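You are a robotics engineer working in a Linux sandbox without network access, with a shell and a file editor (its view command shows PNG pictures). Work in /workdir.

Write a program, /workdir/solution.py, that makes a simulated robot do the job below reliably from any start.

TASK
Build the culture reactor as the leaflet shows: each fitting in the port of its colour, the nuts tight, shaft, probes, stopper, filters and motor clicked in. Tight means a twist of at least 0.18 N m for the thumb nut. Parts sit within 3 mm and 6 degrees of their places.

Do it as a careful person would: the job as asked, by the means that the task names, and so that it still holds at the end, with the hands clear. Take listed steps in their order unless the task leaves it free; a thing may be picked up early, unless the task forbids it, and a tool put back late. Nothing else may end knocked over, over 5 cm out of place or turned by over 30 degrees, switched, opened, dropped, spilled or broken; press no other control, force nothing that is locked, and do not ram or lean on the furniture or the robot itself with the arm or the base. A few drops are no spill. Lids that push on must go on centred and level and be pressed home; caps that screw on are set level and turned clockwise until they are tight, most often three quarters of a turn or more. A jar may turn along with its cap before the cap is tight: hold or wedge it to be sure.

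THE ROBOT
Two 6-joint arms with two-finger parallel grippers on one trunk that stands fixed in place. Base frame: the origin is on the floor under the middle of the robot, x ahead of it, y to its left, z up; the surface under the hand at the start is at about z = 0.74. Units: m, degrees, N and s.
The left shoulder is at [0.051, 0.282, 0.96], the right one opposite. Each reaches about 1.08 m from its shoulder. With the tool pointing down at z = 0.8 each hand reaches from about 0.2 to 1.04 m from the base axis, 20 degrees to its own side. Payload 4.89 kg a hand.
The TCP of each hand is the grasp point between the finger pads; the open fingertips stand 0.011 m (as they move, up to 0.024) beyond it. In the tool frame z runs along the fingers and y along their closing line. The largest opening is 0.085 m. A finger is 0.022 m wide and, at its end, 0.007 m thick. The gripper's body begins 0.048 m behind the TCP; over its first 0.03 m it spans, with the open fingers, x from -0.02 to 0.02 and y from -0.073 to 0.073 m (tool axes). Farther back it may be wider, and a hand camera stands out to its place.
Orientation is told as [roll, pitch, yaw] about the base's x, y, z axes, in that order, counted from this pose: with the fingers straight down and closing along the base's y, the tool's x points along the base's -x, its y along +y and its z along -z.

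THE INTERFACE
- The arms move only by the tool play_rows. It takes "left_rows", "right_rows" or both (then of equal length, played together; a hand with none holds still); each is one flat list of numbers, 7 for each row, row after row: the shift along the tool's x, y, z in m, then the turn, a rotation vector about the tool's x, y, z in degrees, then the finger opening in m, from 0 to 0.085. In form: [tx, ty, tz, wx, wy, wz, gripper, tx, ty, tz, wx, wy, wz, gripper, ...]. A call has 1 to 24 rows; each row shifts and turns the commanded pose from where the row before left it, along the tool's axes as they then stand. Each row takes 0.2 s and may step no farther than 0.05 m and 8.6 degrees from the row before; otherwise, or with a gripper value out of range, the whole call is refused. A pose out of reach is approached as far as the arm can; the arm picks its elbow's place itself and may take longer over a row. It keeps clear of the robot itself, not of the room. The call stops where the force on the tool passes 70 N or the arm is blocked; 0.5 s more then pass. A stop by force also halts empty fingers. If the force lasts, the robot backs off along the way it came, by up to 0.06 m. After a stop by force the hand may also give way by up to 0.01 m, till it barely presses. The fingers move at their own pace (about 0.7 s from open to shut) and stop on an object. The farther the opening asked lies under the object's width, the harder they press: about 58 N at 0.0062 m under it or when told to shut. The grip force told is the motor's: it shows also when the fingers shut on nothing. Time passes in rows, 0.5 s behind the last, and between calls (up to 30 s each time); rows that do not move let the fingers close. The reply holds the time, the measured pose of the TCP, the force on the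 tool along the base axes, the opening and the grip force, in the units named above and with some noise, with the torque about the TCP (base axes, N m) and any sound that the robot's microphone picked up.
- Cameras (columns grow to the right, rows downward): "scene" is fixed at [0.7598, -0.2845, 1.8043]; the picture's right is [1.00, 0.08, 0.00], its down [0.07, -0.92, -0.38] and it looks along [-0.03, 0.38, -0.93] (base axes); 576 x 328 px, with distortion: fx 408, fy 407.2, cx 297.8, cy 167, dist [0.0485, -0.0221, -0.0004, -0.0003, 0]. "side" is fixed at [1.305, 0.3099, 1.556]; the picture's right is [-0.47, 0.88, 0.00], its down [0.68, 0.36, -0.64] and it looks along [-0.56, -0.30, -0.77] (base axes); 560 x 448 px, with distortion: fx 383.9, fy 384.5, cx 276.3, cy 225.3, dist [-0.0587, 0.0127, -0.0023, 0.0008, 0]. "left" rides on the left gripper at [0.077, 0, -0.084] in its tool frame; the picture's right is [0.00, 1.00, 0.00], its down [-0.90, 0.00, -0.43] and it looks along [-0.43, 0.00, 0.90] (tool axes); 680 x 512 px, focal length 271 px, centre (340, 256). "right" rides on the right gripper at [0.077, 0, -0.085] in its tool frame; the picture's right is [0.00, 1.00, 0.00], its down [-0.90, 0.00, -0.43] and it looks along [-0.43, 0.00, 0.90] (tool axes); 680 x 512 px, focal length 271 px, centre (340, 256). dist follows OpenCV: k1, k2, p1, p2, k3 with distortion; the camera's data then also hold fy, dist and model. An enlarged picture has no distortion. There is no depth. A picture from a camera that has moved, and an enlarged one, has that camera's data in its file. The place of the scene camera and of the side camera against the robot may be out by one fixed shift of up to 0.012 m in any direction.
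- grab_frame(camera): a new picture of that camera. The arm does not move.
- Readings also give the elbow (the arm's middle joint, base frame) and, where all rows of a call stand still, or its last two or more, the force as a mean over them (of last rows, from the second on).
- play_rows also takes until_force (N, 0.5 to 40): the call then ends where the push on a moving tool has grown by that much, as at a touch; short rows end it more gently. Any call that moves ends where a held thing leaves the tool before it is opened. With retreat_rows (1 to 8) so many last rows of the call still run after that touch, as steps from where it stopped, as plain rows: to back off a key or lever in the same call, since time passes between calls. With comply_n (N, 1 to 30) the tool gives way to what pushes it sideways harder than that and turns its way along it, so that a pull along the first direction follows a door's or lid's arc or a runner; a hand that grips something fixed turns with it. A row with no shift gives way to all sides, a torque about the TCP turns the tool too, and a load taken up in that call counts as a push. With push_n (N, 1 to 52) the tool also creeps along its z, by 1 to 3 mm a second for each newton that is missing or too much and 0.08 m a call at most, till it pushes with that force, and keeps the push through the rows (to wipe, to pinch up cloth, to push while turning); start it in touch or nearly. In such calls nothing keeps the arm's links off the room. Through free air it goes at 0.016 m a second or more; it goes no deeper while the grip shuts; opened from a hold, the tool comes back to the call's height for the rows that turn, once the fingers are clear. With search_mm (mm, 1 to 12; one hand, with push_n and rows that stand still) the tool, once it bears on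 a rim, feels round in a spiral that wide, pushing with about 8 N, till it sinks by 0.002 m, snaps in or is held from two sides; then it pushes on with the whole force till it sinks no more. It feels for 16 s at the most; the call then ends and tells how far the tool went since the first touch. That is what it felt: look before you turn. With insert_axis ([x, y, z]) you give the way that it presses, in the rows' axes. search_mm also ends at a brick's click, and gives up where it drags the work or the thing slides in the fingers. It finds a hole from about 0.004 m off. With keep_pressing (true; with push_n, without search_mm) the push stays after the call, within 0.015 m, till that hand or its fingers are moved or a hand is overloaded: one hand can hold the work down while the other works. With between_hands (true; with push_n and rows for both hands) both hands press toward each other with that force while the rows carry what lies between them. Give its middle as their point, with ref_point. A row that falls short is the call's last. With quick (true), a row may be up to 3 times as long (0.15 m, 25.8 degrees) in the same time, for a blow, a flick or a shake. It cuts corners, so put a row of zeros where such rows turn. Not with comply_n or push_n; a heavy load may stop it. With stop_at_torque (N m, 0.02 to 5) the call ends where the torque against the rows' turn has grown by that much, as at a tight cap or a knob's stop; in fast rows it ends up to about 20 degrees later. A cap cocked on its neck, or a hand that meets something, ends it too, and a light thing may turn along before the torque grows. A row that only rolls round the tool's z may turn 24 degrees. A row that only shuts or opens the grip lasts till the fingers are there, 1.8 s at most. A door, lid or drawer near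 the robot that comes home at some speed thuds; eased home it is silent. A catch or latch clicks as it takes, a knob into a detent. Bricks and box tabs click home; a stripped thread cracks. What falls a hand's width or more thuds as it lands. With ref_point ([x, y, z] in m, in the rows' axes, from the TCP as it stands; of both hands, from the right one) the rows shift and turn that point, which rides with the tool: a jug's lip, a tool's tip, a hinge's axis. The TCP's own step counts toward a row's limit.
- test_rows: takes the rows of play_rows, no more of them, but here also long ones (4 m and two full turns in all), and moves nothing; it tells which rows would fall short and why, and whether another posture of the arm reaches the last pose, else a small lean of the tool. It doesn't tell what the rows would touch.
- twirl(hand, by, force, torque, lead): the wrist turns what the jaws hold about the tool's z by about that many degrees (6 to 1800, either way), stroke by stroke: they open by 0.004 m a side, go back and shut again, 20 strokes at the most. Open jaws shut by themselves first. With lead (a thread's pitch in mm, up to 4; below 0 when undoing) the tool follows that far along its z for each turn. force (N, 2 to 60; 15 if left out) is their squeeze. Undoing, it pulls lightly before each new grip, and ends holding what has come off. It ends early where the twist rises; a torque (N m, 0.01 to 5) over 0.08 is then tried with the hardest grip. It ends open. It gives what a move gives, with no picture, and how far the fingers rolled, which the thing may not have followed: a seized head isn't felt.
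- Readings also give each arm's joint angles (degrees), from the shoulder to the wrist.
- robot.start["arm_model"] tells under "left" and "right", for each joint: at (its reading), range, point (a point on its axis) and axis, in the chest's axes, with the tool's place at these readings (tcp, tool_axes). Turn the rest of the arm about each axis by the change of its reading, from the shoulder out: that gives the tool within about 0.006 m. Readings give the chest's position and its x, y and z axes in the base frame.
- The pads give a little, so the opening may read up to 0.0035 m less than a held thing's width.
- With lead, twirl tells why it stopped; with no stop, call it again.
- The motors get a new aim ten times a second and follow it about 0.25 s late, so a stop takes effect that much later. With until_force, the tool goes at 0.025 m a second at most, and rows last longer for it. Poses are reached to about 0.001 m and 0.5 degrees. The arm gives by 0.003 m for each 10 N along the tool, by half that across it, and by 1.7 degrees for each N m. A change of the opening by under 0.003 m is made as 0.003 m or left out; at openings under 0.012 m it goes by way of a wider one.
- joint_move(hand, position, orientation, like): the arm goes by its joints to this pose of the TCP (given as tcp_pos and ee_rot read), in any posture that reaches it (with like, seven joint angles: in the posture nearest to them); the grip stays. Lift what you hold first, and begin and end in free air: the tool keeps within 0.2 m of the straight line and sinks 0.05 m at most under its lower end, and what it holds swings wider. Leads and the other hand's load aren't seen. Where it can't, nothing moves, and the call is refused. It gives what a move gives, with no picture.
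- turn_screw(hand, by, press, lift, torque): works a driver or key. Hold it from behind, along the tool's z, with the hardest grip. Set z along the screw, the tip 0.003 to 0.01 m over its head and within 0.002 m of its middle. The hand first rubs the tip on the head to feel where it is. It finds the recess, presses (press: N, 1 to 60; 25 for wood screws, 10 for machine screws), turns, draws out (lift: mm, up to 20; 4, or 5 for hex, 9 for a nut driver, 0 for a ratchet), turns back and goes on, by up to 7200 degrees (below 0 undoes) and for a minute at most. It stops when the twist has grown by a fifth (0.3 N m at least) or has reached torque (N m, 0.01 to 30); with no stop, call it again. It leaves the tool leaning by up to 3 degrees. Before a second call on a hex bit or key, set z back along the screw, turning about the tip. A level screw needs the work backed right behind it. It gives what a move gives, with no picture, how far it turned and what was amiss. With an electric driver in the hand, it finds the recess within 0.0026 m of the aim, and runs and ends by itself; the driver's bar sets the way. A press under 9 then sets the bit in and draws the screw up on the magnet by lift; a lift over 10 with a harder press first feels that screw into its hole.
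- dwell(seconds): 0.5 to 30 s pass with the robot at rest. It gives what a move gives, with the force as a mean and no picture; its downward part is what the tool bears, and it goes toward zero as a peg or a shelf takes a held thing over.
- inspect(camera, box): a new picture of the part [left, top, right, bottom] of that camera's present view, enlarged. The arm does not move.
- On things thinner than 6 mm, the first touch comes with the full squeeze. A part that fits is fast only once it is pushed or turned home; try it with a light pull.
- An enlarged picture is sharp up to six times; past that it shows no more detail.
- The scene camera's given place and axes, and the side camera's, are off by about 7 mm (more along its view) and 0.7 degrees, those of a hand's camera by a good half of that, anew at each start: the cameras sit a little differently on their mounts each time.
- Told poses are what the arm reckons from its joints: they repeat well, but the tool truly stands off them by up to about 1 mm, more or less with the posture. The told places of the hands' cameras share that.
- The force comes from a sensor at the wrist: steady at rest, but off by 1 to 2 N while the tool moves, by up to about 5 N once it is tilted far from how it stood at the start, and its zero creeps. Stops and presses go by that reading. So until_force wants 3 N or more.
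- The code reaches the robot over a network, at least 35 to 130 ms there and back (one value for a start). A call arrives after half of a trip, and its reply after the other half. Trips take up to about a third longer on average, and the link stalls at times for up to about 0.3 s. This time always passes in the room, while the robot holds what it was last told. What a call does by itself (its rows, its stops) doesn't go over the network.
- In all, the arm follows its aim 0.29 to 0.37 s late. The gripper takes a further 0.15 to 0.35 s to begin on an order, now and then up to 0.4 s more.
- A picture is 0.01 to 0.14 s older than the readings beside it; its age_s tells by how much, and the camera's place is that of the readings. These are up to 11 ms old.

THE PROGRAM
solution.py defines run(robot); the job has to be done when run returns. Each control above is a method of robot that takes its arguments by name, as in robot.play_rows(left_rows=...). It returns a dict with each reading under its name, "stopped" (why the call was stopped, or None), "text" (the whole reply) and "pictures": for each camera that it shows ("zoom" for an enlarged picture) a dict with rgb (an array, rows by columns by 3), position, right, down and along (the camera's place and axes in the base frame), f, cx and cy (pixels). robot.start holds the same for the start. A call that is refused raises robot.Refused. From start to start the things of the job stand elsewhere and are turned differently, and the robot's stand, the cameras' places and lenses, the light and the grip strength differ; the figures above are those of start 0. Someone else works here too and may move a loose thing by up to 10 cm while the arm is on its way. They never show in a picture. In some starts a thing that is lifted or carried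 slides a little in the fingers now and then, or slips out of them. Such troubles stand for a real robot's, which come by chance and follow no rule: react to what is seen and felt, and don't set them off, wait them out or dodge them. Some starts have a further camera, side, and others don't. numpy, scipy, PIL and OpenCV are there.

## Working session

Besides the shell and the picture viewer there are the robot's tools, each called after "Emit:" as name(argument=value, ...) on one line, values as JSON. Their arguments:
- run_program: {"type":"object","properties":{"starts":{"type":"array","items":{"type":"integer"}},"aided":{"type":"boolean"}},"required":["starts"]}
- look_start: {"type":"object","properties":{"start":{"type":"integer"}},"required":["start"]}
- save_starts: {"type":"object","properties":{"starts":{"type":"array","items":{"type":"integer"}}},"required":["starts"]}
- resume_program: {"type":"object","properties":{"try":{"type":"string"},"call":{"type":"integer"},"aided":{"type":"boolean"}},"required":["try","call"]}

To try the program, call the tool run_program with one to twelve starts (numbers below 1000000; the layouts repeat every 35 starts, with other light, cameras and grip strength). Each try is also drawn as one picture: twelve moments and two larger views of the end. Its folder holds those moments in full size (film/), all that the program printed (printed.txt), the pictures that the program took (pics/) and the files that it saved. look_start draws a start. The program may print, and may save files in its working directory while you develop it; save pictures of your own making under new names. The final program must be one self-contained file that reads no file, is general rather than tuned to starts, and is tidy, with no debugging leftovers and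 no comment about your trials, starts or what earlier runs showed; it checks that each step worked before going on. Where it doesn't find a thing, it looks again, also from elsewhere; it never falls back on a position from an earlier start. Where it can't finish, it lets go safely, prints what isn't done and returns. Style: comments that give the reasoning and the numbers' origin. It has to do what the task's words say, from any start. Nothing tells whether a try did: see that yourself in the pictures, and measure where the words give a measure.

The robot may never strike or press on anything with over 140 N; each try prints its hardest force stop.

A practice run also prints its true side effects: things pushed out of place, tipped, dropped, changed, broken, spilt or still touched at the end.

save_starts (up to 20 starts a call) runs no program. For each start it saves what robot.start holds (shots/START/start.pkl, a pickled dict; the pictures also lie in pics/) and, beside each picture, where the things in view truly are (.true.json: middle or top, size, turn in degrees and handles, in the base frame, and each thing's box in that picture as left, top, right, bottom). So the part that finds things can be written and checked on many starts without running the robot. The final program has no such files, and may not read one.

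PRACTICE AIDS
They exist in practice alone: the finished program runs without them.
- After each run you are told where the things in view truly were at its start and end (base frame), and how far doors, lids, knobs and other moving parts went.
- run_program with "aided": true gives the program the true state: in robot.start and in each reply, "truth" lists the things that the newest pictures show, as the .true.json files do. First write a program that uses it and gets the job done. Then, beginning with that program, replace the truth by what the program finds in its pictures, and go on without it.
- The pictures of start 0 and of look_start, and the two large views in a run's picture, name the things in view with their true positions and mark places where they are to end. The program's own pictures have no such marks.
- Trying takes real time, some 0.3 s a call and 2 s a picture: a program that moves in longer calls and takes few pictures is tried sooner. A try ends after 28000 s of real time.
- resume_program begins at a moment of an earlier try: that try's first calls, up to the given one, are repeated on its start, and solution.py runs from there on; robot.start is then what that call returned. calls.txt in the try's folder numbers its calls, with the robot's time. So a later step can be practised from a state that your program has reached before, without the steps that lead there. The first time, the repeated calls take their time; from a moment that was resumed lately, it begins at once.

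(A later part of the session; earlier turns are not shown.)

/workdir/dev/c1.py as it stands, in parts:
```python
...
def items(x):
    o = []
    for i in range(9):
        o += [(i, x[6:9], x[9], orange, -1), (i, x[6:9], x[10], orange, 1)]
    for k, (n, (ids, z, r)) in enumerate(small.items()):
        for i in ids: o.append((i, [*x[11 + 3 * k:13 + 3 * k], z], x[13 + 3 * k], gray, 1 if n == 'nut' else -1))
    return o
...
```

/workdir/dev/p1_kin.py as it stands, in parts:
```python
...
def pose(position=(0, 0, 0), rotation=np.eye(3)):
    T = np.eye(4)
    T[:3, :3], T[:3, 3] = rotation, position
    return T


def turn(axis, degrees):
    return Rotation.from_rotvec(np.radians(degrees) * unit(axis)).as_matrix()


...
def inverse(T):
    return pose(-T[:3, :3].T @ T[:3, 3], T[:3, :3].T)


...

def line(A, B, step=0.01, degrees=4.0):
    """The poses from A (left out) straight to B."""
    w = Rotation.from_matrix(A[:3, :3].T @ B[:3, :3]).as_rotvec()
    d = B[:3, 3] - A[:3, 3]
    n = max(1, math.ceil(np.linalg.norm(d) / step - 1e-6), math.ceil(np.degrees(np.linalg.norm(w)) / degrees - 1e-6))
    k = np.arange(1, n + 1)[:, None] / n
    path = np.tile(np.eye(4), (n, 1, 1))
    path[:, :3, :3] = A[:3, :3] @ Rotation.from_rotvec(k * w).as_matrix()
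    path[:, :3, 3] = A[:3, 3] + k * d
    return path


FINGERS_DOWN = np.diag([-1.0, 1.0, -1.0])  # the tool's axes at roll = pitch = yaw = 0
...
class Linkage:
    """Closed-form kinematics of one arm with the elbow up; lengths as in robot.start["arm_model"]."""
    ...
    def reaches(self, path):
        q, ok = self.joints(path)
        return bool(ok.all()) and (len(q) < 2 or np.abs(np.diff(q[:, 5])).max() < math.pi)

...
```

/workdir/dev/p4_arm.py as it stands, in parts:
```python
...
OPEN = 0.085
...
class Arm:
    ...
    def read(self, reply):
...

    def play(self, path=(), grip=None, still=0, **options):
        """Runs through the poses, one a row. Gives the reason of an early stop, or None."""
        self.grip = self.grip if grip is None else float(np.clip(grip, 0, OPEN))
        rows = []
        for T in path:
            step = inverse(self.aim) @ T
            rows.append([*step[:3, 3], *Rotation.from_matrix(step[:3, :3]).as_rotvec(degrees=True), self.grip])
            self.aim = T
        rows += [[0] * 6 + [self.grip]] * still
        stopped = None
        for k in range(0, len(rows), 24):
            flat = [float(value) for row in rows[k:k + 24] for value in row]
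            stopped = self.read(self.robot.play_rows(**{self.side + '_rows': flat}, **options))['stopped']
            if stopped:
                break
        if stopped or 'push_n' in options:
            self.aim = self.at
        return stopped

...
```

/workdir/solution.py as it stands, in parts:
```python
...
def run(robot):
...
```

Emit:
run_program(starts=[0,1,4,6,9,10,13,15,18,22,26,31])

```text
start 0: the program crashed; ended at 16 s after 10 calls; force stops 0; side effects: none; picture: runs/011_start0/film.png
truly, at the start (base frame, m): reactor base middle [0.712, 0.087, 0.806], turned -1.0 degrees; steel impeller middle [0.74, -0.07, 0.75], turned -89.0 degrees; spacer sleeve middle [0.83, 0.215, 0.75], turned 26.0 degrees; plastic impeller middle [0.528, 0.193, 0.75], turned 4.0 degrees; drive coupling middle [0.512, -0.107, 0.749], turned 177.0 degrees; head plate middle [1.033, 0.065, 0.752], turned -116.0 degrees; air pipe middle [0.467, -0.042, 0.804], turned -173.0 degrees; vent condenser middle [0.507, 0.011, 0.787], turned -173.0 degrees; stirrer shaft middle [0.422, -0.048, 0.804], turned -173.0 degrees; thumb nut middle [0.648, 0.232, 0.749], turned -79.0 degrees; thumb nut middle [0.911, 0.295, 0.749], turned -115.0 degrees; thumb nut middle [0.744, 0.214, 0.749], turned 106.0 degrees; acidity probe middle [0.461, 0.005, 0.799], turned -173.0 degrees; oxygen probe middle [0.513, -0.036, 0.799], turned -173.0 degrees; temperature probe middle [0.415, -0.001, 0.794], turned -173.0 degrees; blanking stopper middle [0.28, -0.067, 0.749], turned -132.0 degrees
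truly, at the end (base frame, m): reactor base middle [0.712, 0.087, 0.806], turned -1.0 degrees; steel impeller middle [0.74, -0.07, 0.75], turned -89.0 degrees; spacer sleeve middle [0.83, 0.215, 0.75], turned 26.0 degrees; plastic impeller middle [0.528, 0.193, 0.75], turned 4.0 degrees; drive coupling middle [0.512, -0.107, 0.749], turned 177.0 degrees; head plate middle [1.033, 0.065, 0.752], turned -116.0 degrees; air pipe middle [0.467, -0.042, 0.804], turned -173.0 degrees; vent condenser middle [0.507, 0.011, 0.787], turned -173.0 degrees; stirrer shaft middle [0.422, -0.048, 0.804], turned -173.0 degrees; thumb nut middle [0.648, 0.232, 0.749], turned -79.0 degrees; thumb nut middle [0.911, 0.295, 0.749], turned -115.0 degrees; thumb nut middle [0.744, 0.214, 0.749], turned 106.0 degrees; acidity probe middle [0.461, 0.005, 0.799], turned -173.0 degrees; oxygen probe middle [0.513, -0.036, 0.799], turned -173.0 degrees; temperature probe middle [0.415, -0.001, 0.794], turned -173.0 degrees; blanking stopper middle [0.28, -0.067, 0.749], turned -132.0 degrees
left [0.685 0.38  1.126] True
  err [-1.2  0.6  0.2]
left [0.881 0.36  1.157] True
  err [-1.2  0.2  0.1]
left [0.834 0.149 1.157] True
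  err [-0.7  0.5  0.5]
left [0.68  0.015 1.126] True
Traceback (most recent call last):
  File "solution.py", line 19, in run
    go(a, T); v = a.picture([140, 0, 540, 301])
    ~~^^^^^^
  File "solution.py", line 10, in go
    a.play(thin(a.linkage.sweep(a.aim, T), 2), still=2)
    ~~~~~~^^^^^^^^^^^^^^^^^^^^^^^^^^^^^^^^^^^^^^^^^^^^^
  File "/workdir/dev/p4_arm.py", line 49, in play
    stopped = self.read(self.robot.play_rows(**{self.side + '_rows': flat}, **options))['stopped']
                        ~~~~~~~~~~~~~~~~~~~~^^^^^^^^^^^^^^^^^^^^^^^^^^^^^^^^^^^^^^^^^^
Refused: row 1 steps farther than a row can; nothing moved

start 1: the program crashed; ended at 16 s after 10 calls; force stops 0; side effects: none; picture: runs/011_start1/film.png
truly, at the start (base frame, m): reactor base middle [0.922, 0.058, 0.806], turned -131.0 degrees; steel impeller middle [0.805, 0.38, 0.75], turned 133.0 degrees; spacer sleeve middle [0.728, 0.228, 0.75], turned -129.0 degrees; plastic impeller middle [0.608, 0.029, 0.75], turned -80.0 degrees; drive coupling middle [0.629, 0.215, 0.749], turned -161.0 degrees; head plate middle [1.063, 0.184, 0.752], turned 130.0 degrees; air pipe middle [0.797, -0.076, 0.804], turned -138.0 degrees; vent condenser middle [0.8, -0.01, 0.787], turned -138.0 degrees; stirrer shaft middle [0.763, -0.106, 0.804], turned -138.0 degrees; thumb nut middle [0.886, 0.293, 0.749], turned 102.0 degrees; thumb nut middle [0.848, 0.26, 0.749], turned -50.0 degrees; thumb nut middle [0.629, 0.12, 0.749], turned -70.0 degrees; acidity probe middle [0.765, -0.04, 0.799], turned -138.0 degrees; oxygen probe middle [0.832, -0.046, 0.799], turned -138.0 degrees; temperature probe middle [0.731, -0.071, 0.794], turned -138.0 degrees; blanking stopper middle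 [0.537, -0.181, 0.749], turned -97.0 degrees
truly, at the end (base frame, m): reactor base middle [0.922, 0.058, 0.806], turned -131.0 degrees; steel impeller middle [0.805, 0.38, 0.75], turned 133.0 degrees; spacer sleeve middle [0.728, 0.228, 0.75], turned -129.0 degrees; plastic impeller middle [0.608, 0.029, 0.75], turned -80.0 degrees; drive coupling middle [0.629, 0.215, 0.749], turned -161.0 degrees; head plate middle [1.063, 0.184, 0.752], turned 130.0 degrees; air pipe middle [0.797, -0.076, 0.804], turned -138.0 degrees; vent condenser middle [0.8, -0.01, 0.787], turned -138.0 degrees; stirrer shaft middle [0.763, -0.106, 0.804], turned -138.0 degrees; thumb nut middle [0.886, 0.293, 0.749], turned 102.0 degrees; thumb nut middle [0.848, 0.26, 0.749], turned -50.0 degrees; thumb nut middle [0.629, 0.12, 0.749], turned -70.0 degrees; acidity probe middle [0.765, -0.04, 0.799], turned -138.0 degrees; oxygen probe middle [0.832, -0.046, 0.799], turned -138.0 degrees; temperature probe middle [0.731, -0.071, 0.794], turned -138.0 degrees; blanking stopper middle [0.537, -0.181, 0.749], turned -97.0 degrees
left [0.685 0.38  1.126] True
  err [ 0.  -0.2  0.3]
left [0.881 0.36  1.157] True
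  err [-0.1 -0.1  0.5]
left [0.834 0.149 1.157] True
  err [ 0.  -0.3  0.2]
left [0.68  0.015 1.126] True
Traceback (most recent call last):
  File "solution.py", line 19, in run
    go(a, T); v = a.picture([140, 0, 540, 301])
    ~~^^^^^^
  File "solution.py", line 10, in go
    a.play(thin(a.linkage.sweep(a.aim, T), 2), still=2)
    ~~~~~~^^^^^^^^^^^^^^^^^^^^^^^^^^^^^^^^^^^^^^^^^^^^^
  File "/workdir/dev/p4_arm.py", line 49, in play
    stopped = self.read(self.robot.play_rows(**{self.side + '_rows': flat}, **options))['stopped']
                        ~~~~~~~~~~~~~~~~~~~~^^^^^^^^^^^^^^^^^^^^^^^^^^^^^^^^^^^^^^^^^^
Refused: row 1 steps farther than a row can; nothing moved

start 4: the program crashed; ended at 16 s after 10 calls; force stops 0; side effects: none; picture: runs/011_start4/film.png
truly, at the start (base frame, m): reactor base middle [0.888, 0.058, 0.806], turned 133.0 degrees; steel impeller middle [0.615, 0.091, 0.75], turned 9.0 degrees; spacer sleeve middle [0.939, 0.242, 0.75], turned 25.0 degrees; plastic impeller middle [0.967, -0.075, 0.75], turned 180.0 degrees; drive coupling middle [0.972, -0.195, 0.749], turned -47.0 degrees; head plate middle [1.107, 0.273, 0.752], turned 28.0 degrees; air pipe middle [0.768, -0.163, 0.804], turned -136.0 degrees; vent condenser middle [0.768, -0.096, 0.787], turned -136.0 degrees; stirrer shaft middle [0.735, -0.194, 0.804], turned -136.0 degrees; thumb nut middle [0.69, 0.086, 0.749], turned 126.0 degrees; thumb nut middle [0.782, 0.197, 0.749], turned -55.0 degrees; thumb nut middle [0.7, 0.206, 0.749], turned 140.0 degrees; acidity probe middle [0.735, -0.128, 0.799], turned -136.0 degrees; oxygen probe middle [0.801, -0.131, 0.799], turned -136.0 degrees; temperature probe middle [0.701, -0.16,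 0.794], turned -136.0 degrees; blanking stopper middle [0.515, 0.051, 0.749], turned -146.0 degrees
truly, at the end (base frame, m): reactor base middle [0.888, 0.058, 0.806], turned 133.0 degrees; steel impeller middle [0.615, 0.091, 0.75], turned 9.0 degrees; spacer sleeve middle [0.939, 0.242, 0.75], turned 25.0 degrees; plastic impeller middle [0.967, -0.075, 0.75], turned 180.0 degrees; drive coupling middle [0.972, -0.195, 0.749], turned -47.0 degrees; head plate middle [1.107, 0.273, 0.752], turned 28.0 degrees; air pipe middle [0.768, -0.163, 0.804], turned -136.0 degrees; vent condenser middle [0.768, -0.096, 0.787], turned -136.0 degrees; stirrer shaft middle [0.735, -0.194, 0.804], turned -136.0 degrees; thumb nut middle [0.69, 0.086, 0.749], turned 126.0 degrees; thumb nut middle [0.782, 0.197, 0.749], turned -55.0 degrees; thumb nut middle [0.7, 0.206, 0.749], turned 140.0 degrees; acidity probe middle [0.735, -0.128, 0.799], turned -136.0 degrees; oxygen probe middle [0.801, -0.131, 0.799], turned -136.0 degrees; temperature probe middle [0.701, -0.16, 0.794], turned -136.0 degrees; blanking stopper middle [0.515, 0.051, 0.749], turned -146.0 degrees
left [0.685 0.38  1.126] True
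  err [-0.1  0.4 -0.4]
left [0.881 0.36  1.157] True
  err [-0.1 -0.2  0.6]
left [0.834 0.149 1.157] True
  err [-0.7  0.1 -0.1]
left [0.68  0.015 1.126] True
Traceback (most recent call last):
  File "solution.py", line 19, in run
    go(a, T); v = a.picture([140, 0, 540, 301])
    ~~^^^^^^
  File "solution.py", line 10, in go
    a.play(thin(a.linkage.sweep(a.aim, T), 2), still=2)
    ~~~~~~^^^^^^^^^^^^^^^^^^^^^^^^^^^^^^^^^^^^^^^^^^^^^
  File "/workdir/dev/p4_arm.py", line 49, in play
    stopped = self.read(self.robot.play_rows(**{self.side + '_rows': flat}, **options))['stopped']
                        ~~~~~~~~~~~~~~~~~~~~^^^^^^^^^^^^^^^^^^^^^^^^^^^^^^^^^^^^^^^^^^
Refused: row 1 steps farther than a row can; nothing moved

start 6: the program crashed; ended at 17 s after 10 calls; force stops 0; side effects: none; picture: runs/011_start6/film.png
truly, at the start (base frame, m): reactor base middle [0.715, -0.07, 0.806], turned 180.0 degrees; steel impeller middle [0.601, 0.084, 0.75], turned -147.0 degrees; spacer sleeve middle [0.763, 0.075, 0.75], turned 84.0 degrees; plastic impeller middle [0.826, 0.194, 0.75], turned -52.0 degrees; drive coupling middle [0.65, 0.202, 0.749], turned -4.0 degrees; head plate middle [0.975, -0.029, 0.752], turned -86.0 degrees; air pipe middle [0.51, -0.212, 0.804], turned 157.0 degrees; vent condenser middle [0.571, -0.187, 0.787], turned 157.0 degrees; stirrer shaft middle [0.468, -0.194, 0.804], turned 157.0 degrees; thumb nut middle [0.845, 0.053, 0.749], turned 14.0 degrees; thumb nut middle [0.726, -0.215, 0.749], turned -106.0 degrees; thumb nut middle [0.707, 0.078, 0.749], turned 126.0 degrees; acidity probe middle [0.529, -0.168, 0.799], turned 157.0 degrees; oxygen probe middle [0.552, -0.231, 0.799], turned 157.0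 degrees; temperature probe middle [0.487, -0.15, 0.794], turned 157.0 degrees; blanking stopper middle [0.389, -0.191, 0.749], turned 78.0 degrees
truly, at the end (base frame, m): reactor base middle [0.715, -0.07, 0.806], turned 180.0 degrees; steel impeller middle [0.601, 0.084, 0.75], turned -147.0 degrees; spacer sleeve middle [0.763, 0.075, 0.75], turned 84.0 degrees; plastic impeller middle [0.826, 0.194, 0.75], turned -52.0 degrees; drive coupling middle [0.65, 0.202, 0.749], turned -4.0 degrees; head plate middle [0.975, -0.029, 0.752], turned -86.0 degrees; air pipe middle [0.51, -0.212, 0.804], turned 157.0 degrees; vent condenser middle [0.571, -0.187, 0.787], turned 157.0 degrees; stirrer shaft middle [0.468, -0.194, 0.804], turned 157.0 degrees; thumb nut middle [0.845, 0.053, 0.749], turned 14.0 degrees; thumb nut middle [0.726, -0.215, 0.749], turned -106.0 degrees; thumb nut middle [0.707, 0.078, 0.749], turned 126.0 degrees; acidity probe middle [0.529, -0.168, 0.799], turned 157.0 degrees; oxygen probe middle [0.552, -0.231, 0.799], turned 157.0 degrees; temperature probe middle [0.487, -0.15, 0.794], turned 157.0 degrees; blanking stopper middle [0.389, -0.191, 0.749], turned 78.0 degrees
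left [0.685 0.38  1.126] True
  err [-0.5  0.6  0.3]
left [0.881 0.36  1.157] True
  err [-0.4  0.5  0.7]
left [0.834 0.149 1.157] True
  err [-0.1  0.5  0.2]
left [0.68  0.015 1.126] True
Traceback (most recent call last):
  File "solution.py", line 19, in run
    go(a, T); v = a.picture([140, 0, 540, 301])
    ~~^^^^^^
  File "solution.py", line 10, in go
    a.play(thin(a.linkage.sweep(a.aim, T), 2), still=2)
    ~~~~~~^^^^^^^^^^^^^^^^^^^^^^^^^^^^^^^^^^^^^^^^^^^^^
  File "/workdir/dev/p4_arm.py", line 49, in play
    stopped = self.read(self.robot.play_rows(**{self.side + '_rows': flat}, **options))['stopped']
                        ~~~~~~~~~~~~~~~~~~~~^^^^^^^^^^^^^^^^^^^^^^^^^^^^^^^^^^^^^^^^^^
Refused: row 1 steps farther than a row can; nothing moved

start 9: the program crashed; ended at 17 s after 10 calls; force stops 0; side effects: none; picture: runs/011_start9/film.png
truly, at the start (base frame, m): reactor base middle [0.723, 0.031, 0.806], turned -96.0 degrees; steel impeller middle [0.88, -0.056, 0.75], turned 124.0 degrees; spacer sleeve middle [0.923, 0.146, 0.75], turned 170.0 degrees; plastic impeller middle [0.729, 0.197, 0.75], turned 74.0 degrees; drive coupling middle [0.464, 0.107, 0.749], turned 46.0 degrees; head plate middle [1.065, 0.13, 0.752], turned -128.0 degrees; air pipe middle [0.517, -0.119, 0.804], turned 156.0 degrees; vent condenser middle [0.579, -0.093, 0.787], turned 156.0 degrees; stirrer shaft middle [0.475, -0.101, 0.804], turned 156.0 degrees; thumb nut middle [0.876, 0.189, 0.749], turned 64.0 degrees; thumb nut middle [0.632, 0.17, 0.749], turned -54.0 degrees; thumb nut middle [0.801, 0.258, 0.749], turned -82.0 degrees; acidity probe middle [0.536, -0.075, 0.799], turned 156.0 degrees; oxygen probe middle [0.559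, -0.137, 0.799], turned 156.0 degrees; temperature probe middle [0.494, -0.057, 0.794], turned 156.0 degrees; blanking stopper middle [0.332, 0.08, 0.749], turned 15.0 degrees
truly, at the end (base frame, m): reactor base middle [0.723, 0.031, 0.806], turned -96.0 degrees; steel impeller middle [0.88, -0.056, 0.75], turned 124.0 degrees; spacer sleeve middle [0.923, 0.146, 0.75], turned 170.0 degrees; plastic impeller middle [0.729, 0.197, 0.75], turned 74.0 degrees; drive coupling middle [0.464, 0.107, 0.749], turned 46.0 degrees; head plate middle [1.065, 0.13, 0.752], turned -128.0 degrees; air pipe middle [0.517, -0.119, 0.804], turned 156.0 degrees; vent condenser middle [0.579, -0.093, 0.787], turned 156.0 degrees; stirrer shaft middle [0.475, -0.101, 0.804], turned 156.0 degrees; thumb nut middle [0.876, 0.189, 0.749], turned 64.0 degrees; thumb nut middle [0.632, 0.17, 0.749], turned -54.0 degrees; thumb nut middle [0.801, 0.258, 0.749], turned -82.0 degrees; acidity probe middle [0.536, -0.075, 0.799], turned 156.0 degrees; oxygen probe middle [0.559, -0.137, 0.799], turned 156.0 degrees; temperature probe middle [0.494, -0.057, 0.794], turned 156.0 degrees; blanking stopper middle [0.332, 0.08, 0.749], turned 15.0 degrees
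left [0.685 0.38  1.126] True
  err [-0.4  0.6 -0.7]
left [0.881 0.36  1.157] True
  err [-0.   0.1 -0.2]
left [0.834 0.149 1.157] True
  err [-1.1  0.3 -0.3]
left [0.68  0.015 1.126] True
Traceback (most recent call last):
  File "solution.py", line 19, in run
    go(a, T); v = a.picture([140, 0, 540, 301])
    ~~^^^^^^
  File "solution.py", line 10, in go
    a.play(thin(a.linkage.sweep(a.aim, T), 2), still=2)
    ~~~~~~^^^^^^^^^^^^^^^^^^^^^^^^^^^^^^^^^^^^^^^^^^^^^
  File "/workdir/dev/p4_arm.py", line 49, in play
    stopped = self.read(self.robot.play_rows(**{self.side + '_rows': flat}, **options))['stopped']
                        ~~~~~~~~~~~~~~~~~~~~^^^^^^^^^^^^^^^^^^^^^^^^^^^^^^^^^^^^^^^^^^
Refused: row 1 steps farther than a row can; nothing moved

start 10: the program crashed; ended at 16 s after 10 calls; force stops 0; side effects: none; picture: runs/011_start10/film.png
truly, at the start (base frame, m): reactor base middle [0.833, 0.088, 0.806], turned -126.0 degrees; steel impeller middle [0.974, 0.194, 0.75], turned -131.0 degrees; spacer sleeve middle [0.694, -0.009, 0.75], turned 17.0 degrees; plastic impeller middle [0.58, 0.103, 0.75], turned -122.0 degrees; drive coupling middle [0.62, -0.134, 0.749], turned -157.0 degrees; head plate middle [1.044, 0.353, 0.752], turned -23.0 degrees; air pipe middle [0.787, -0.141, 0.804], turned -124.0 degrees; vent condenser middle [0.773, -0.076, 0.787], turned -124.0 degrees; stirrer shaft middle [0.761, -0.179, 0.804], turned -124.0 degrees; thumb nut middle [0.634, 0.283, 0.749], turned 67.0 degrees; thumb nut middle [0.818, 0.28, 0.749], turned -29.0 degrees; thumb nut middle [0.744, 0.324, 0.749], turned -118.0 degrees; acidity probe middle [0.747, -0.114, 0.799], turned -124.0 degrees; oxygen probe middle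 [0.813, -0.103, 0.799], turned -124.0 degrees; temperature probe middle [0.721, -0.152, 0.794], turned -124.0 degrees; blanking stopper middle [0.513, 0.045, 0.749], turned -30.0 degrees
truly, at the end (base frame, m): reactor base middle [0.833, 0.088, 0.806], turned -126.0 degrees; steel impeller middle [0.974, 0.194, 0.75], turned -131.0 degrees; spacer sleeve middle [0.694, -0.009, 0.75], turned 17.0 degrees; plastic impeller middle [0.58, 0.103, 0.75], turned -122.0 degrees; drive coupling middle [0.62, -0.134, 0.749], turned -157.0 degrees; head plate middle [1.044, 0.353, 0.752], turned -23.0 degrees; air pipe middle [0.787, -0.141, 0.804], turned -124.0 degrees; vent condenser middle [0.773, -0.076, 0.787], turned -124.0 degrees; stirrer shaft middle [0.761, -0.179, 0.804], turned -124.0 degrees; thumb nut middle [0.634, 0.283, 0.749], turned 67.0 degrees; thumb nut middle [0.818, 0.28, 0.749], turned -29.0 degrees; thumb nut middle [0.744, 0.324, 0.749], turned -118.0 degrees; acidity probe middle [0.747, -0.114, 0.799], turned -124.0 degrees; oxygen probe middle [0.813, -0.103, 0.799], turned -124.0 degrees; temperature probe middle [0.721, -0.152, 0.794], turned -124.0 degrees; blanking stopper middle [0.513, 0.045, 0.749], turned -30.0 degrees
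left [0.685 0.38  1.126] True
  err [-0.1  0.4 -0.4]
left [0.881 0.36  1.157] True
  err [-0.3 -0.4 -1.1]
left [0.834 0.149 1.157] True
  err [-0.2 -0.3 -0.7]
left [0.68  0.015 1.126] True
Traceback (most recent call last):
  File "solution.py", line 19, in run
    go(a, T); v = a.picture([140, 0, 540, 301])
    ~~^^^^^^
  File "solution.py", line 10, in go
    a.play(thin(a.linkage.sweep(a.aim, T), 2), still=2)
    ~~~~~~^^^^^^^^^^^^^^^^^^^^^^^^^^^^^^^^^^^^^^^^^^^^^
  File "/workdir/dev/p4_arm.py", line 49, in play
    stopped = self.read(self.robot.play_rows(**{self.side + '_rows': flat}, **options))['stopped']
                        ~~~~~~~~~~~~~~~~~~~~^^^^^^^^^^^^^^^^^^^^^^^^^^^^^^^^^^^^^^^^^^
Refused: row 1 steps farther than a row can; nothing moved

start 13: the program crashed; ended at 18 s after 11 calls; force stops 0; side effects: none; picture: runs/011_start13/film.png
truly, at the start (base frame, m): reactor base middle [0.792, 0.122, 0.806], turned 134.0 degrees; steel impeller middle [0.786, 0.326, 0.75], turned -59.0 degrees; spacer sleeve middle [0.75, 0.402, 0.75], turned 158.0 degrees; plastic impeller middle [0.652, 0.198, 0.75], turned -109.0 degrees; drive coupling middle [0.579, 0.137, 0.749], turned 61.0 degrees; head plate middle [1.081, 0.325, 0.752], turned 50.0 degrees; air pipe middle [0.74, -0.095, 0.804], turned -133.0 degrees; vent condenser middle [0.736, -0.029, 0.787], turned -133.0 degrees; stirrer shaft middle [0.708, -0.129, 0.804], turned -133.0 degrees; thumb nut middle [0.945, 0.365, 0.749], turned 131.0 degrees; thumb nut middle [0.859, 0.33, 0.749], turned 131.0 degrees; thumb nut middle [1.004, 0.416, 0.749], turned -74.0 degrees; acidity probe middle [0.704, -0.062, 0.799], turned -133.0 degrees; oxygen probe middle [0.771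, -0.061, 0.799], turned -133.0 degrees; temperature probe middle [0.673, -0.096, 0.794], turned -133.0 degrees; blanking stopper middle [0.96, 0.104, 0.749], turned 29.0 degrees
truly, at the end (base frame, m): reactor base middle [0.792, 0.122, 0.806], turned 134.0 degrees; steel impeller middle [0.786, 0.326, 0.75], turned -59.0 degrees; spacer sleeve middle [0.75, 0.402, 0.75], turned 158.0 degrees; plastic impeller middle [0.652, 0.198, 0.75], turned -109.0 degrees; drive coupling middle [0.579, 0.137, 0.749], turned 61.0 degrees; head plate middle [1.081, 0.325, 0.752], turned 50.0 degrees; air pipe middle [0.74, -0.095, 0.804], turned -133.0 degrees; vent condenser middle [0.736, -0.029, 0.787], turned -133.0 degrees; stirrer shaft middle [0.708, -0.129, 0.804], turned -133.0 degrees; thumb nut middle [0.945, 0.365, 0.749], turned 131.0 degrees; thumb nut middle [0.859, 0.33, 0.749], turned 131.0 degrees; thumb nut middle [1.004, 0.416, 0.749], turned -74.0 degrees; acidity probe middle [0.704, -0.062, 0.799], turned -133.0 degrees; oxygen probe middle [0.771, -0.061, 0.799], turned -133.0 degrees; temperature probe middle [0.673, -0.096, 0.794], turned -133.0 degrees; blanking stopper middle [0.96, 0.104, 0.749], turned 29.0 degrees
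left [0.685 0.38  1.126] True
  err [-0.1  0.8  0.2]
left [0.881 0.36  1.157] True
  err [-0.6 -0.1 -0.4]
left [0.834 0.149 1.157] True
  err [-0.1  0.7  0.3]
left [0.68  0.015 1.126] True
Traceback (most recent call last):
  File "solution.py", line 19, in run
    go(a, T); v = a.picture([140, 0, 540, 301])
    ~~^^^^^^
  File "solution.py", line 10, in go
    a.play(thin(a.linkage.sweep(a.aim, T), 2), still=2)
    ~~~~~~^^^^^^^^^^^^^^^^^^^^^^^^^^^^^^^^^^^^^^^^^^^^^
  File "/workdir/dev/p4_arm.py", line 49, in play
    stopped = self.read(self.robot.play_rows(**{self.side + '_rows': flat}, **options))['stopped']
                        ~~~~~~~~~~~~~~~~~~~~^^^^^^^^^^^^^^^^^^^^^^^^^^^^^^^^^^^^^^^^^^
Refused: row 1 steps farther than a row can; nothing moved

start 15: the program crashed; ended at 17 s after 10 calls; force stops 0; side effects: none; picture: runs/011_start15/film.png
truly, at the start (base frame, m): reactor base middle [0.915, 0.043, 0.806], turned -131.0 degrees; steel impeller middle [0.786, 0.225, 0.75], turned -168.0 degrees; spacer sleeve middle [0.916, 0.391, 0.75], turned -97.0 degrees; plastic impeller middle [0.862, 0.282, 0.75], turned 129.0 degrees; drive coupling middle [0.853, -0.107, 0.749], turned 32.0 degrees; head plate middle [1.082, 0.212, 0.752], turned -124.0 degrees; air pipe middle [0.754, -0.122, 0.804], turned -137.0 degrees; vent condenser middle [0.755, -0.056, 0.787], turned -137.0 degrees; stirrer shaft middle [0.72, -0.154, 0.804], turned -137.0 degrees; thumb nut middle [0.94, 0.306, 0.749], turned -69.0 degrees; thumb nut middle [0.937, 0.443, 0.749], turned -165.0 degrees; thumb nut middle [0.891, 0.217, 0.749], turned -150.0 degrees; acidity probe middle [0.721, -0.087, 0.799], turned -137.0 degrees; oxygen probe middle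 [0.788, -0.091, 0.799], turned -137.0 degrees; temperature probe middle [0.688, -0.118, 0.794], turned -137.0 degrees; blanking stopper middle [0.731, -0.301, 0.749], turned 8.0 degrees
truly, at the end (base frame, m): reactor base middle [0.915, 0.043, 0.806], turned -131.0 degrees; steel impeller middle [0.786, 0.225, 0.75], turned -168.0 degrees; spacer sleeve middle [0.916, 0.391, 0.75], turned -97.0 degrees; plastic impeller middle [0.862, 0.282, 0.75], turned 129.0 degrees; drive coupling middle [0.853, -0.107, 0.749], turned 32.0 degrees; head plate middle [1.082, 0.212, 0.752], turned -124.0 degrees; air pipe middle [0.754, -0.122, 0.804], turned -137.0 degrees; vent condenser middle [0.755, -0.056, 0.787], turned -137.0 degrees; stirrer shaft middle [0.72, -0.154, 0.804], turned -137.0 degrees; thumb nut middle [0.94, 0.306, 0.749], turned -69.0 degrees; thumb nut middle [0.937, 0.443, 0.749], turned -165.0 degrees; thumb nut middle [0.891, 0.217, 0.749], turned -150.0 degrees; acidity probe middle [0.721, -0.087, 0.799], turned -137.0 degrees; oxygen probe middle [0.788, -0.091, 0.799], turned -137.0 degrees; temperature probe middle [0.688, -0.118, 0.794], turned -137.0 degrees; blanking stopper middle [0.731, -0.301, 0.749], turned 8.0 degrees
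left [0.685 0.38  1.126] True
  err [ 0.  -0.2  0.3]
left [0.881 0.36  1.157] True
  err [-0.  -0.4  0.7]
left [0.834 0.149 1.157] True
  err [ 0.1 -0.3  0.4]
left [0.68  0.015 1.126] True
Traceback (most recent call last):
  File "solution.py", line 19, in run
    go(a, T); v = a.picture([140, 0, 540, 301])
    ~~^^^^^^
  File "solution.py", line 10, in go
    a.play(thin(a.linkage.sweep(a.aim, T), 2), still=2)
    ~~~~~~^^^^^^^^^^^^^^^^^^^^^^^^^^^^^^^^^^^^^^^^^^^^^
  File "/workdir/dev/p4_arm.py", line 49, in play
    stopped = self.read(self.robot.play_rows(**{self.side + '_rows': flat}, **options))['stopped']
                        ~~~~~~~~~~~~~~~~~~~~^^^^^^^^^^^^^^^^^^^^^^^^^^^^^^^^^^^^^^^^^^
Refused: row 1 steps farther than a row can; nothing moved

start 18: the program crashed; ended at 18 s after 11 calls; force stops 0; side effects: none; picture: runs/011_start18/film.png
truly, at the start (base frame, m): reactor base middle [0.863, 0.089, 0.806], turned 44.0 degrees; steel impeller middle [0.904, 0.281, 0.75], turned -110.0 degrees; spacer sleeve middle [0.784, 0.329, 0.75], turned 18.0 degrees; plastic impeller middle [0.781, 0.253, 0.75], turned -121.0 degrees; drive coupling middle [0.512, -0.02, 0.749], turned 156.0 degrees; head plate middle [1.084, 0.343, 0.752], turned -64.0 degrees; air pipe middle [0.807, -0.118, 0.804], turned -144.0 degrees; vent condenser middle [0.817, -0.052, 0.787], turned -144.0 degrees; stirrer shaft middle [0.77, -0.145, 0.804], turned -144.0 degrees; thumb nut middle [0.865, 0.388, 0.749], turned -76.0 degrees; thumb nut middle [0.936, 0.209, 0.749], turned -168.0 degrees; thumb nut middle [0.763, 0.176, 0.749], turned -64.0 degrees; acidity probe middle [0.779, -0.079, 0.799], turned -144.0 degrees; oxygen probe middle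 [0.845, -0.091, 0.799], turned -144.0 degrees; temperature probe middle [0.742, -0.106, 0.794], turned -144.0 degrees; blanking stopper middle [0.592, 0.218, 0.749], turned 121.0 degrees
truly, at the end (base frame, m): reactor base middle [0.863, 0.089, 0.806], turned 44.0 degrees; steel impeller middle [0.904, 0.281, 0.75], turned -110.0 degrees; spacer sleeve middle [0.784, 0.329, 0.75], turned 18.0 degrees; plastic impeller middle [0.781, 0.253, 0.75], turned -121.0 degrees; drive coupling middle [0.512, -0.02, 0.749], turned 156.0 degrees; head plate middle [1.084, 0.343, 0.752], turned -64.0 degrees; air pipe middle [0.807, -0.118, 0.804], turned -144.0 degrees; vent condenser middle [0.817, -0.052, 0.787], turned -144.0 degrees; stirrer shaft middle [0.77, -0.145, 0.804], turned -144.0 degrees; thumb nut middle [0.865, 0.388, 0.749], turned -76.0 degrees; thumb nut middle [0.936, 0.209, 0.749], turned -168.0 degrees; thumb nut middle [0.763, 0.176, 0.749], turned -64.0 degrees; acidity probe middle [0.779, -0.079, 0.799], turned -144.0 degrees; oxygen probe middle [0.845, -0.091, 0.799], turned -144.0 degrees; temperature probe middle [0.742, -0.106, 0.794], turned -144.0 degrees; blanking stopper middle [0.592, 0.218, 0.749], turned 121.0 degrees
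left [0.685 0.38  1.126] True
  err [-0.4  0.  -0.1]
left [0.881 0.36  1.157] True
  err [-0.2  0.5 -0.1]
left [0.834 0.149 1.157] True
  err [ 0.   0.6 -0.2]
left [0.68  0.015 1.126] True
Traceback (most recent call last):
  File "solution.py", line 19, in run
    go(a, T); v = a.picture([140, 0, 540, 301])
    ~~^^^^^^
  File "solution.py", line 10, in go
    a.play(thin(a.linkage.sweep(a.aim, T), 2), still=2)
    ~~~~~~^^^^^^^^^^^^^^^^^^^^^^^^^^^^^^^^^^^^^^^^^^^^^
  File "/workdir/dev/p4_arm.py", line 49, in play
    stopped = self.read(self.robot.play_rows(**{self.side + '_rows': flat}, **options))['stopped']
                        ~~~~~~~~~~~~~~~~~~~~^^^^^^^^^^^^^^^^^^^^^^^^^^^^^^^^^^^^^^^^^^
Refused: row 1 steps farther than a row can; nothing moved

start 22: the program crashed; ended at 18 s after 11 calls; force stops 0; side effects: none; picture: runs/011_start22/film.png
truly, at the start (base frame, m): reactor base middle [0.787, -0.085, 0.806], turned -178.0 degrees; steel impeller middle [0.602, -0.231, 0.75], turned 96.0 degrees; spacer sleeve middle [0.557, 0.028, 0.75], turned -114.0 degrees; plastic impeller middle [0.903, 0.101, 0.75], turned -172.0 degrees; drive coupling middle [0.636, 0.105, 0.749], turned -142.0 degrees; head plate middle [1.006, -0.124, 0.752], turned -1.0 degrees; air pipe middle [0.562, -0.156, 0.804], turned 171.0 degrees; vent condenser middle [0.615, -0.116, 0.787], turned 171.0 degrees; stirrer shaft middle [0.517, -0.149, 0.804], turned 171.0 degrees; thumb nut middle [0.741, 0.049, 0.749], turned 164.0 degrees; thumb nut middle [0.723, 0.108, 0.749], turned -49.0 degrees; thumb nut middle [0.975, 0.09, 0.749], turned 176.0 degrees; acidity probe middle [0.57, -0.108, 0.799], turned 171.0 degrees; oxygen probe middle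 [0.607, -0.163, 0.799], turned 171.0 degrees; temperature probe middle [0.524, -0.101, 0.794], turned 171.0 degrees; blanking stopper middle [0.666, 0.061, 0.749], turned 110.0 degrees
truly, at the end (base frame, m): reactor base middle [0.787, -0.085, 0.806], turned -178.0 degrees; steel impeller middle [0.602, -0.231, 0.75], turned 96.0 degrees; spacer sleeve middle [0.557, 0.028, 0.75], turned -114.0 degrees; plastic impeller middle [0.903, 0.101, 0.75], turned -172.0 degrees; drive coupling middle [0.636, 0.105, 0.749], turned -142.0 degrees; head plate middle [1.006, -0.124, 0.752], turned -1.0 degrees; air pipe middle [0.562, -0.156, 0.804], turned 171.0 degrees; vent condenser middle [0.615, -0.116, 0.787], turned 171.0 degrees; stirrer shaft middle [0.517, -0.149, 0.804], turned 171.0 degrees; thumb nut middle [0.741, 0.049, 0.749], turned 164.0 degrees; thumb nut middle [0.723, 0.108, 0.749], turned -49.0 degrees; thumb nut middle [0.975, 0.09, 0.749], turned 176.0 degrees; acidity probe middle [0.57, -0.108, 0.799], turned 171.0 degrees; oxygen probe middle [0.607, -0.163, 0.799], turned 171.0 degrees; temperature probe middle [0.524, -0.101, 0.794], turned 171.0 degrees; blanking stopper middle [0.666, 0.061, 0.749], turned 110.0 degrees
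left [0.685 0.38  1.126] True
  err [-0.7  0.1 -0.2]
left [0.881 0.36  1.157] True
  err [-0.1  0.   0.1]
left [0.834 0.149 1.157] True
  err [-0.4 -0.   0.1]
left [0.68  0.015 1.126] True
Traceback (most recent call last):
  File "solution.py", line 19, in run
    go(a, T); v = a.picture([140, 0, 540, 301])
    ~~^^^^^^
  File "solution.py", line 10, in go
    a.play(thin(a.linkage.sweep(a.aim, T), 2), still=2)
    ~~~~~~^^^^^^^^^^^^^^^^^^^^^^^^^^^^^^^^^^^^^^^^^^^^^
  File "/workdir/dev/p4_arm.py", line 49, in play
    stopped = self.read(self.robot.play_rows(**{self.side + '_rows': flat}, **options))['stopped']
                        ~~~~~~~~~~~~~~~~~~~~^^^^^^^^^^^^^^^^^^^^^^^^^^^^^^^^^^^^^^^^^^
Refused: row 1 steps farther than a row can; nothing moved

start 26: the program crashed; ended at 18 s after 11 calls; force stops 0; side effects: none; picture: runs/011_start26/film.png
truly, at the start (base frame, m): reactor base middle [0.876, 0.104, 0.806], turned -38.0 degrees; steel impeller middle [0.649, 0.251, 0.75], turned -67.0 degrees; spacer sleeve middle [0.514, 0.029, 0.75], turned 106.0 degrees; plastic impeller middle [0.699, 0.116, 0.75], turned -26.0 degrees; drive coupling middle [0.728, -0.158, 0.749], turned -143.0 degrees; head plate middle [1.017, 0.301, 0.752], turned -179.0 degrees; air pipe middle [0.823, -0.109, 0.804], turned -132.0 degrees; vent condenser middle [0.818, -0.042, 0.787], turned -132.0 degrees; stirrer shaft middle [0.792, -0.143, 0.804], turned -132.0 degrees; thumb nut middle [0.763, 0.382, 0.749], turned -77.0 degrees; thumb nut middle [0.733, 0.268, 0.749], turned -38.0 degrees; thumb nut middle [0.71, 0.336, 0.749], turned 169.0 degrees; acidity probe middle [0.787, -0.077, 0.799], turned -132.0 degrees; oxygen probe middle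 [0.853, -0.074, 0.799], turned -132.0 degrees; temperature probe middle [0.756, -0.111, 0.794], turned -132.0 degrees; blanking stopper middle [0.756, 0.213, 0.749], turned -167.0 degrees
truly, at the end (base frame, m): reactor base middle [0.876, 0.104, 0.806], turned -38.0 degrees; steel impeller middle [0.649, 0.251, 0.75], turned -67.0 degrees; spacer sleeve middle [0.514, 0.029, 0.75], turned 106.0 degrees; plastic impeller middle [0.699, 0.116, 0.75], turned -26.0 degrees; drive coupling middle [0.728, -0.158, 0.749], turned -143.0 degrees; head plate middle [1.017, 0.301, 0.752], turned -179.0 degrees; air pipe middle [0.823, -0.109, 0.804], turned -132.0 degrees; vent condenser middle [0.818, -0.042, 0.787], turned -132.0 degrees; stirrer shaft middle [0.792, -0.143, 0.804], turned -132.0 degrees; thumb nut middle [0.763, 0.382, 0.749], turned -77.0 degrees; thumb nut middle [0.733, 0.268, 0.749], turned -38.0 degrees; thumb nut middle [0.71, 0.336, 0.749], turned 169.0 degrees; acidity probe middle [0.787, -0.077, 0.799], turned -132.0 degrees; oxygen probe middle [0.853, -0.074, 0.799], turned -132.0 degrees; temperature probe middle [0.756, -0.111, 0.794], turned -132.0 degrees; blanking stopper middle [0.756, 0.213, 0.749], turned -167.0 degrees
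left [0.685 0.38  1.126] True
  err [-0.4 -0.2  0.1]
left [0.881 0.36  1.157] True
  err [-0.3  0.1  0.5]
left [0.834 0.149 1.157] True
  err [-0.1 -0.   0.5]
left [0.68  0.015 1.126] True
Traceback (most recent call last):
  File "solution.py", line 19, in run
    go(a, T); v = a.picture([140, 0, 540, 301])
    ~~^^^^^^
  File "solution.py", line 10, in go
    a.play(thin(a.linkage.sweep(a.aim, T), 2), still=2)
    ~~~~~~^^^^^^^^^^^^^^^^^^^^^^^^^^^^^^^^^^^^^^^^^^^^^
  File "/workdir/dev/p4_arm.py", line 49, in play
    stopped = self.read(self.robot.play_rows(**{self.side + '_rows': flat}, **options))['stopped']
                        ~~~~~~~~~~~~~~~~~~~~^^^^^^^^^^^^^^^^^^^^^^^^^^^^^^^^^^^^^^^^^^
Refused: row 1 steps farther than a row can; nothing moved

start 31: the program crashed; ended at 18 s after 10 calls; force stops 0; side effects: none; picture: runs/011_start31/film.png
truly, at the start (base frame, m): reactor base middle [0.89, 0.051, 0.806], turned -154.0 degrees; steel impeller middle [0.798, 0.235, 0.75], turned 40.0 degrees; spacer sleeve middle [0.719, 0.113, 0.75], turned 65.0 degrees; plastic impeller middle [0.917, 0.323, 0.75], turned -21.0 degrees; drive coupling middle [0.628, 0.195, 0.749], turned -25.0 degrees; head plate middle [1.113, 0.234, 0.752], turned -139.0 degrees; air pipe middle [0.806, -0.157, 0.804], turned -132.0 degrees; vent condenser middle [0.802, -0.091, 0.787], turned -132.0 degrees; stirrer shaft middle [0.775, -0.191, 0.804], turned -132.0 degrees; thumb nut middle [0.962, 0.363, 0.749], turned 26.0 degrees; thumb nut middle [0.8, 0.307, 0.749], turned -151.0 degrees; thumb nut middle [1.071, 0.094, 0.749], turned 89.0 degrees; acidity probe middle [0.771, -0.124, 0.799], turned -132.0 degrees; oxygen probe middle [0.837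, -0.123, 0.799], turned -132.0 degrees; temperature probe middle [0.74, -0.158, 0.794], turned -132.0 degrees; blanking stopper middle [0.628, -0.143, 0.749], turned 89.0 degrees
truly, at the end (base frame, m): reactor base middle [0.89, 0.051, 0.806], turned -154.0 degrees; steel impeller middle [0.798, 0.235, 0.75], turned 40.0 degrees; spacer sleeve middle [0.719, 0.113, 0.75], turned 65.0 degrees; plastic impeller middle [0.917, 0.323, 0.75], turned -21.0 degrees; drive coupling middle [0.628, 0.195, 0.749], turned -25.0 degrees; head plate middle [1.113, 0.234, 0.752], turned -139.0 degrees; air pipe middle [0.806, -0.157, 0.804], turned -132.0 degrees; vent condenser middle [0.802, -0.091, 0.787], turned -132.0 degrees; stirrer shaft middle [0.775, -0.191, 0.804], turned -132.0 degrees; thumb nut middle [0.962, 0.363, 0.749], turned 26.0 degrees; thumb nut middle [0.8, 0.307, 0.749], turned -151.0 degrees; thumb nut middle [1.071, 0.094, 0.749], turned 89.0 degrees; acidity probe middle [0.771, -0.124, 0.799], turned -132.0 degrees; oxygen probe middle [0.837, -0.123, 0.799], turned -132.0 degrees; temperature probe middle [0.74, -0.158, 0.794], turned -132.0 degrees; blanking stopper middle [0.628, -0.143, 0.749], turned 89.0 degrees
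left [0.685 0.38  1.126] True
  err [-0.2  0.3  0.2]
left [0.881 0.36  1.157] True
  err [-0.4  0.1 -0.1]
left [0.834 0.149 1.157] True
  err [ 0.  -0.1 -0.3]
left [0.68  0.015 1.126] True
Traceback (most recent call last):
  File "solution.py", line 19, in run
    go(a, T); v = a.picture([140, 0, 540, 301])
    ~~^^^^^^
  File "solution.py", line 10, in go
    a.play(thin(a.linkage.sweep(a.aim, T), 2), still=2)
    ~~~~~~^^^^^^^^^^^^^^^^^^^^^^^^^^^^^^^^^^^^^^^^^^^^^
  File "/workdir/dev/p4_arm.py", line 49, in play
    stopped = self.read(self.robot.play_rows(**{self.side + '_rows': flat}, **options))['stopped']
                        ~~~~~~~~~~~~~~~~~~~~^^^^^^^^^^^^^^^^^^^^^^^^^^^^^^^^^^^^^^^^^^
Refused: row 1 steps farther than a row can; nothing moved
```

```bash
cd /workdir/dev
python3 - <<'E'
import re
s=open('/workdir/dev/p4_arm.py').read()
old=s[s.index("    def play("):s.index("        rows += [[0] * 6")]
new='''    def play(self, path=(), grip=None, still=0, step=0.04, degrees=8.2, **options):
        """Runs through the poses in rows of at most that step and turn. Gives the reason of an early stop."""
        self.grip = self.grip if grip is None else float(np.clip(grip, 0, OPEN))
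        fine = [T for A, B in zip([self.aim, *path], path) for T in line(A, B, step / 4, degrees / 4)]
        rows = []
        for T, following in zip(fine, [*fine[1:], None]):
            if following is None or (np.linalg.norm(motion(self.aim, following).reshape(2, 3), axis=1) > (step, degrees)).any():
                rows.append([*motion(self.aim, T), self.grip])
                self.aim = T
'''
s=s.replace(old,new); open('/workdir/dev/p4_arm.py','w').write(s)
s=open('/workdir/dev/p1_kin.py').read()
s=s.replace('''def line(A, B, step''','''def motion(A, B):
    """The shift and the turn (a rotation vector in degrees) from A to B, in A's axes."""
    T = inverse(A) @ B
    return np.r_[T[:3, 3], Rotation.from_matrix(T[:3, :3]).as_rotvec(degrees=True)]


def line(A, B, step''');open('/workdir/dev/p1_kin.py','w').write(s)
E
cat > fake.py <<'E'
"""stub robot: checks row limits and reach only"""
import pickle
from p1_kin import *
class Fake:
    class Refused(Exception): pass
    def __init__(s, start=0):
        s.start = pickle.load(open('/workdir/shots/%d/start.pkl' % start, 'rb')); s.r = {k: v for k, v in s.start.items() if k != 'pictures'}; s.r['stopped'] = None; s.r['text'] = ''
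        s.T = {h: pose(s.r[h + '_tcp_pos'], Rotation.from_euler('xyz', s.r[h + '_ee_rot'], degrees=True).as_matrix() @ FINGERS_DOWN) for h in ('left', 'right')}; s.n = 0
    def play_rows(s, **k):
        for h, sg in (('left', 1), ('right', -1)):
            if h + '_rows' in k:
                rows = np.reshape(k[h + '_rows'], (-1, 7)); assert 1 <= len(rows) <= 24
                for r in rows:
                    assert np.linalg.norm(r[:3]) <= .05 and np.linalg.norm(r[3:6]) <= (24 if np.abs(r[[0, 1, 2, 3, 4]]).max() < 1e-6 else 8.6) and 0 <= r[6] <= .085, r
                    s.T[h] = s.T[h] @ pose(r[:3], Rotation.from_rotvec(r[3:6], degrees=True).as_matrix()); s.n += 1
                    assert Linkage((.06, .42 * sg, .96)).reaches(s.T[h]), s.T[h]
                s.r[h + '_tcp_pos'] = s.T[h][:3, 3]; s.r[h + '_ee_rot'] = Rotation.from_matrix(s.T[h][:3, :3] @ FINGERS_DOWN).as_euler('xyz', degrees=True); s.r[h + '_opening'] = r[6]
        return dict(s.r)
    def inspect(s, camera, box): return dict(pictures=dict(zoom=s.start['pictures'][camera]))
E
sed -i 's/thin(a.linkage.sweep(a.aim, T), 2)/a.linkage.sweep(a.aim, T)/; /^def thin/d; /print(/d' /workdir/solution.py
mkdir -p /tmp/x_start99; cd /tmp/x_start99; python3 -c "
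import sys; sys.path[:0]=['/workdir/dev','/workdir']
import fake, solution
f=fake.Fake(); solution.run(f); print(f.n)"; rm /workdir/data/sv_99.pkl; rm -rf /workdir/runs/011_*
```

```text
175
```

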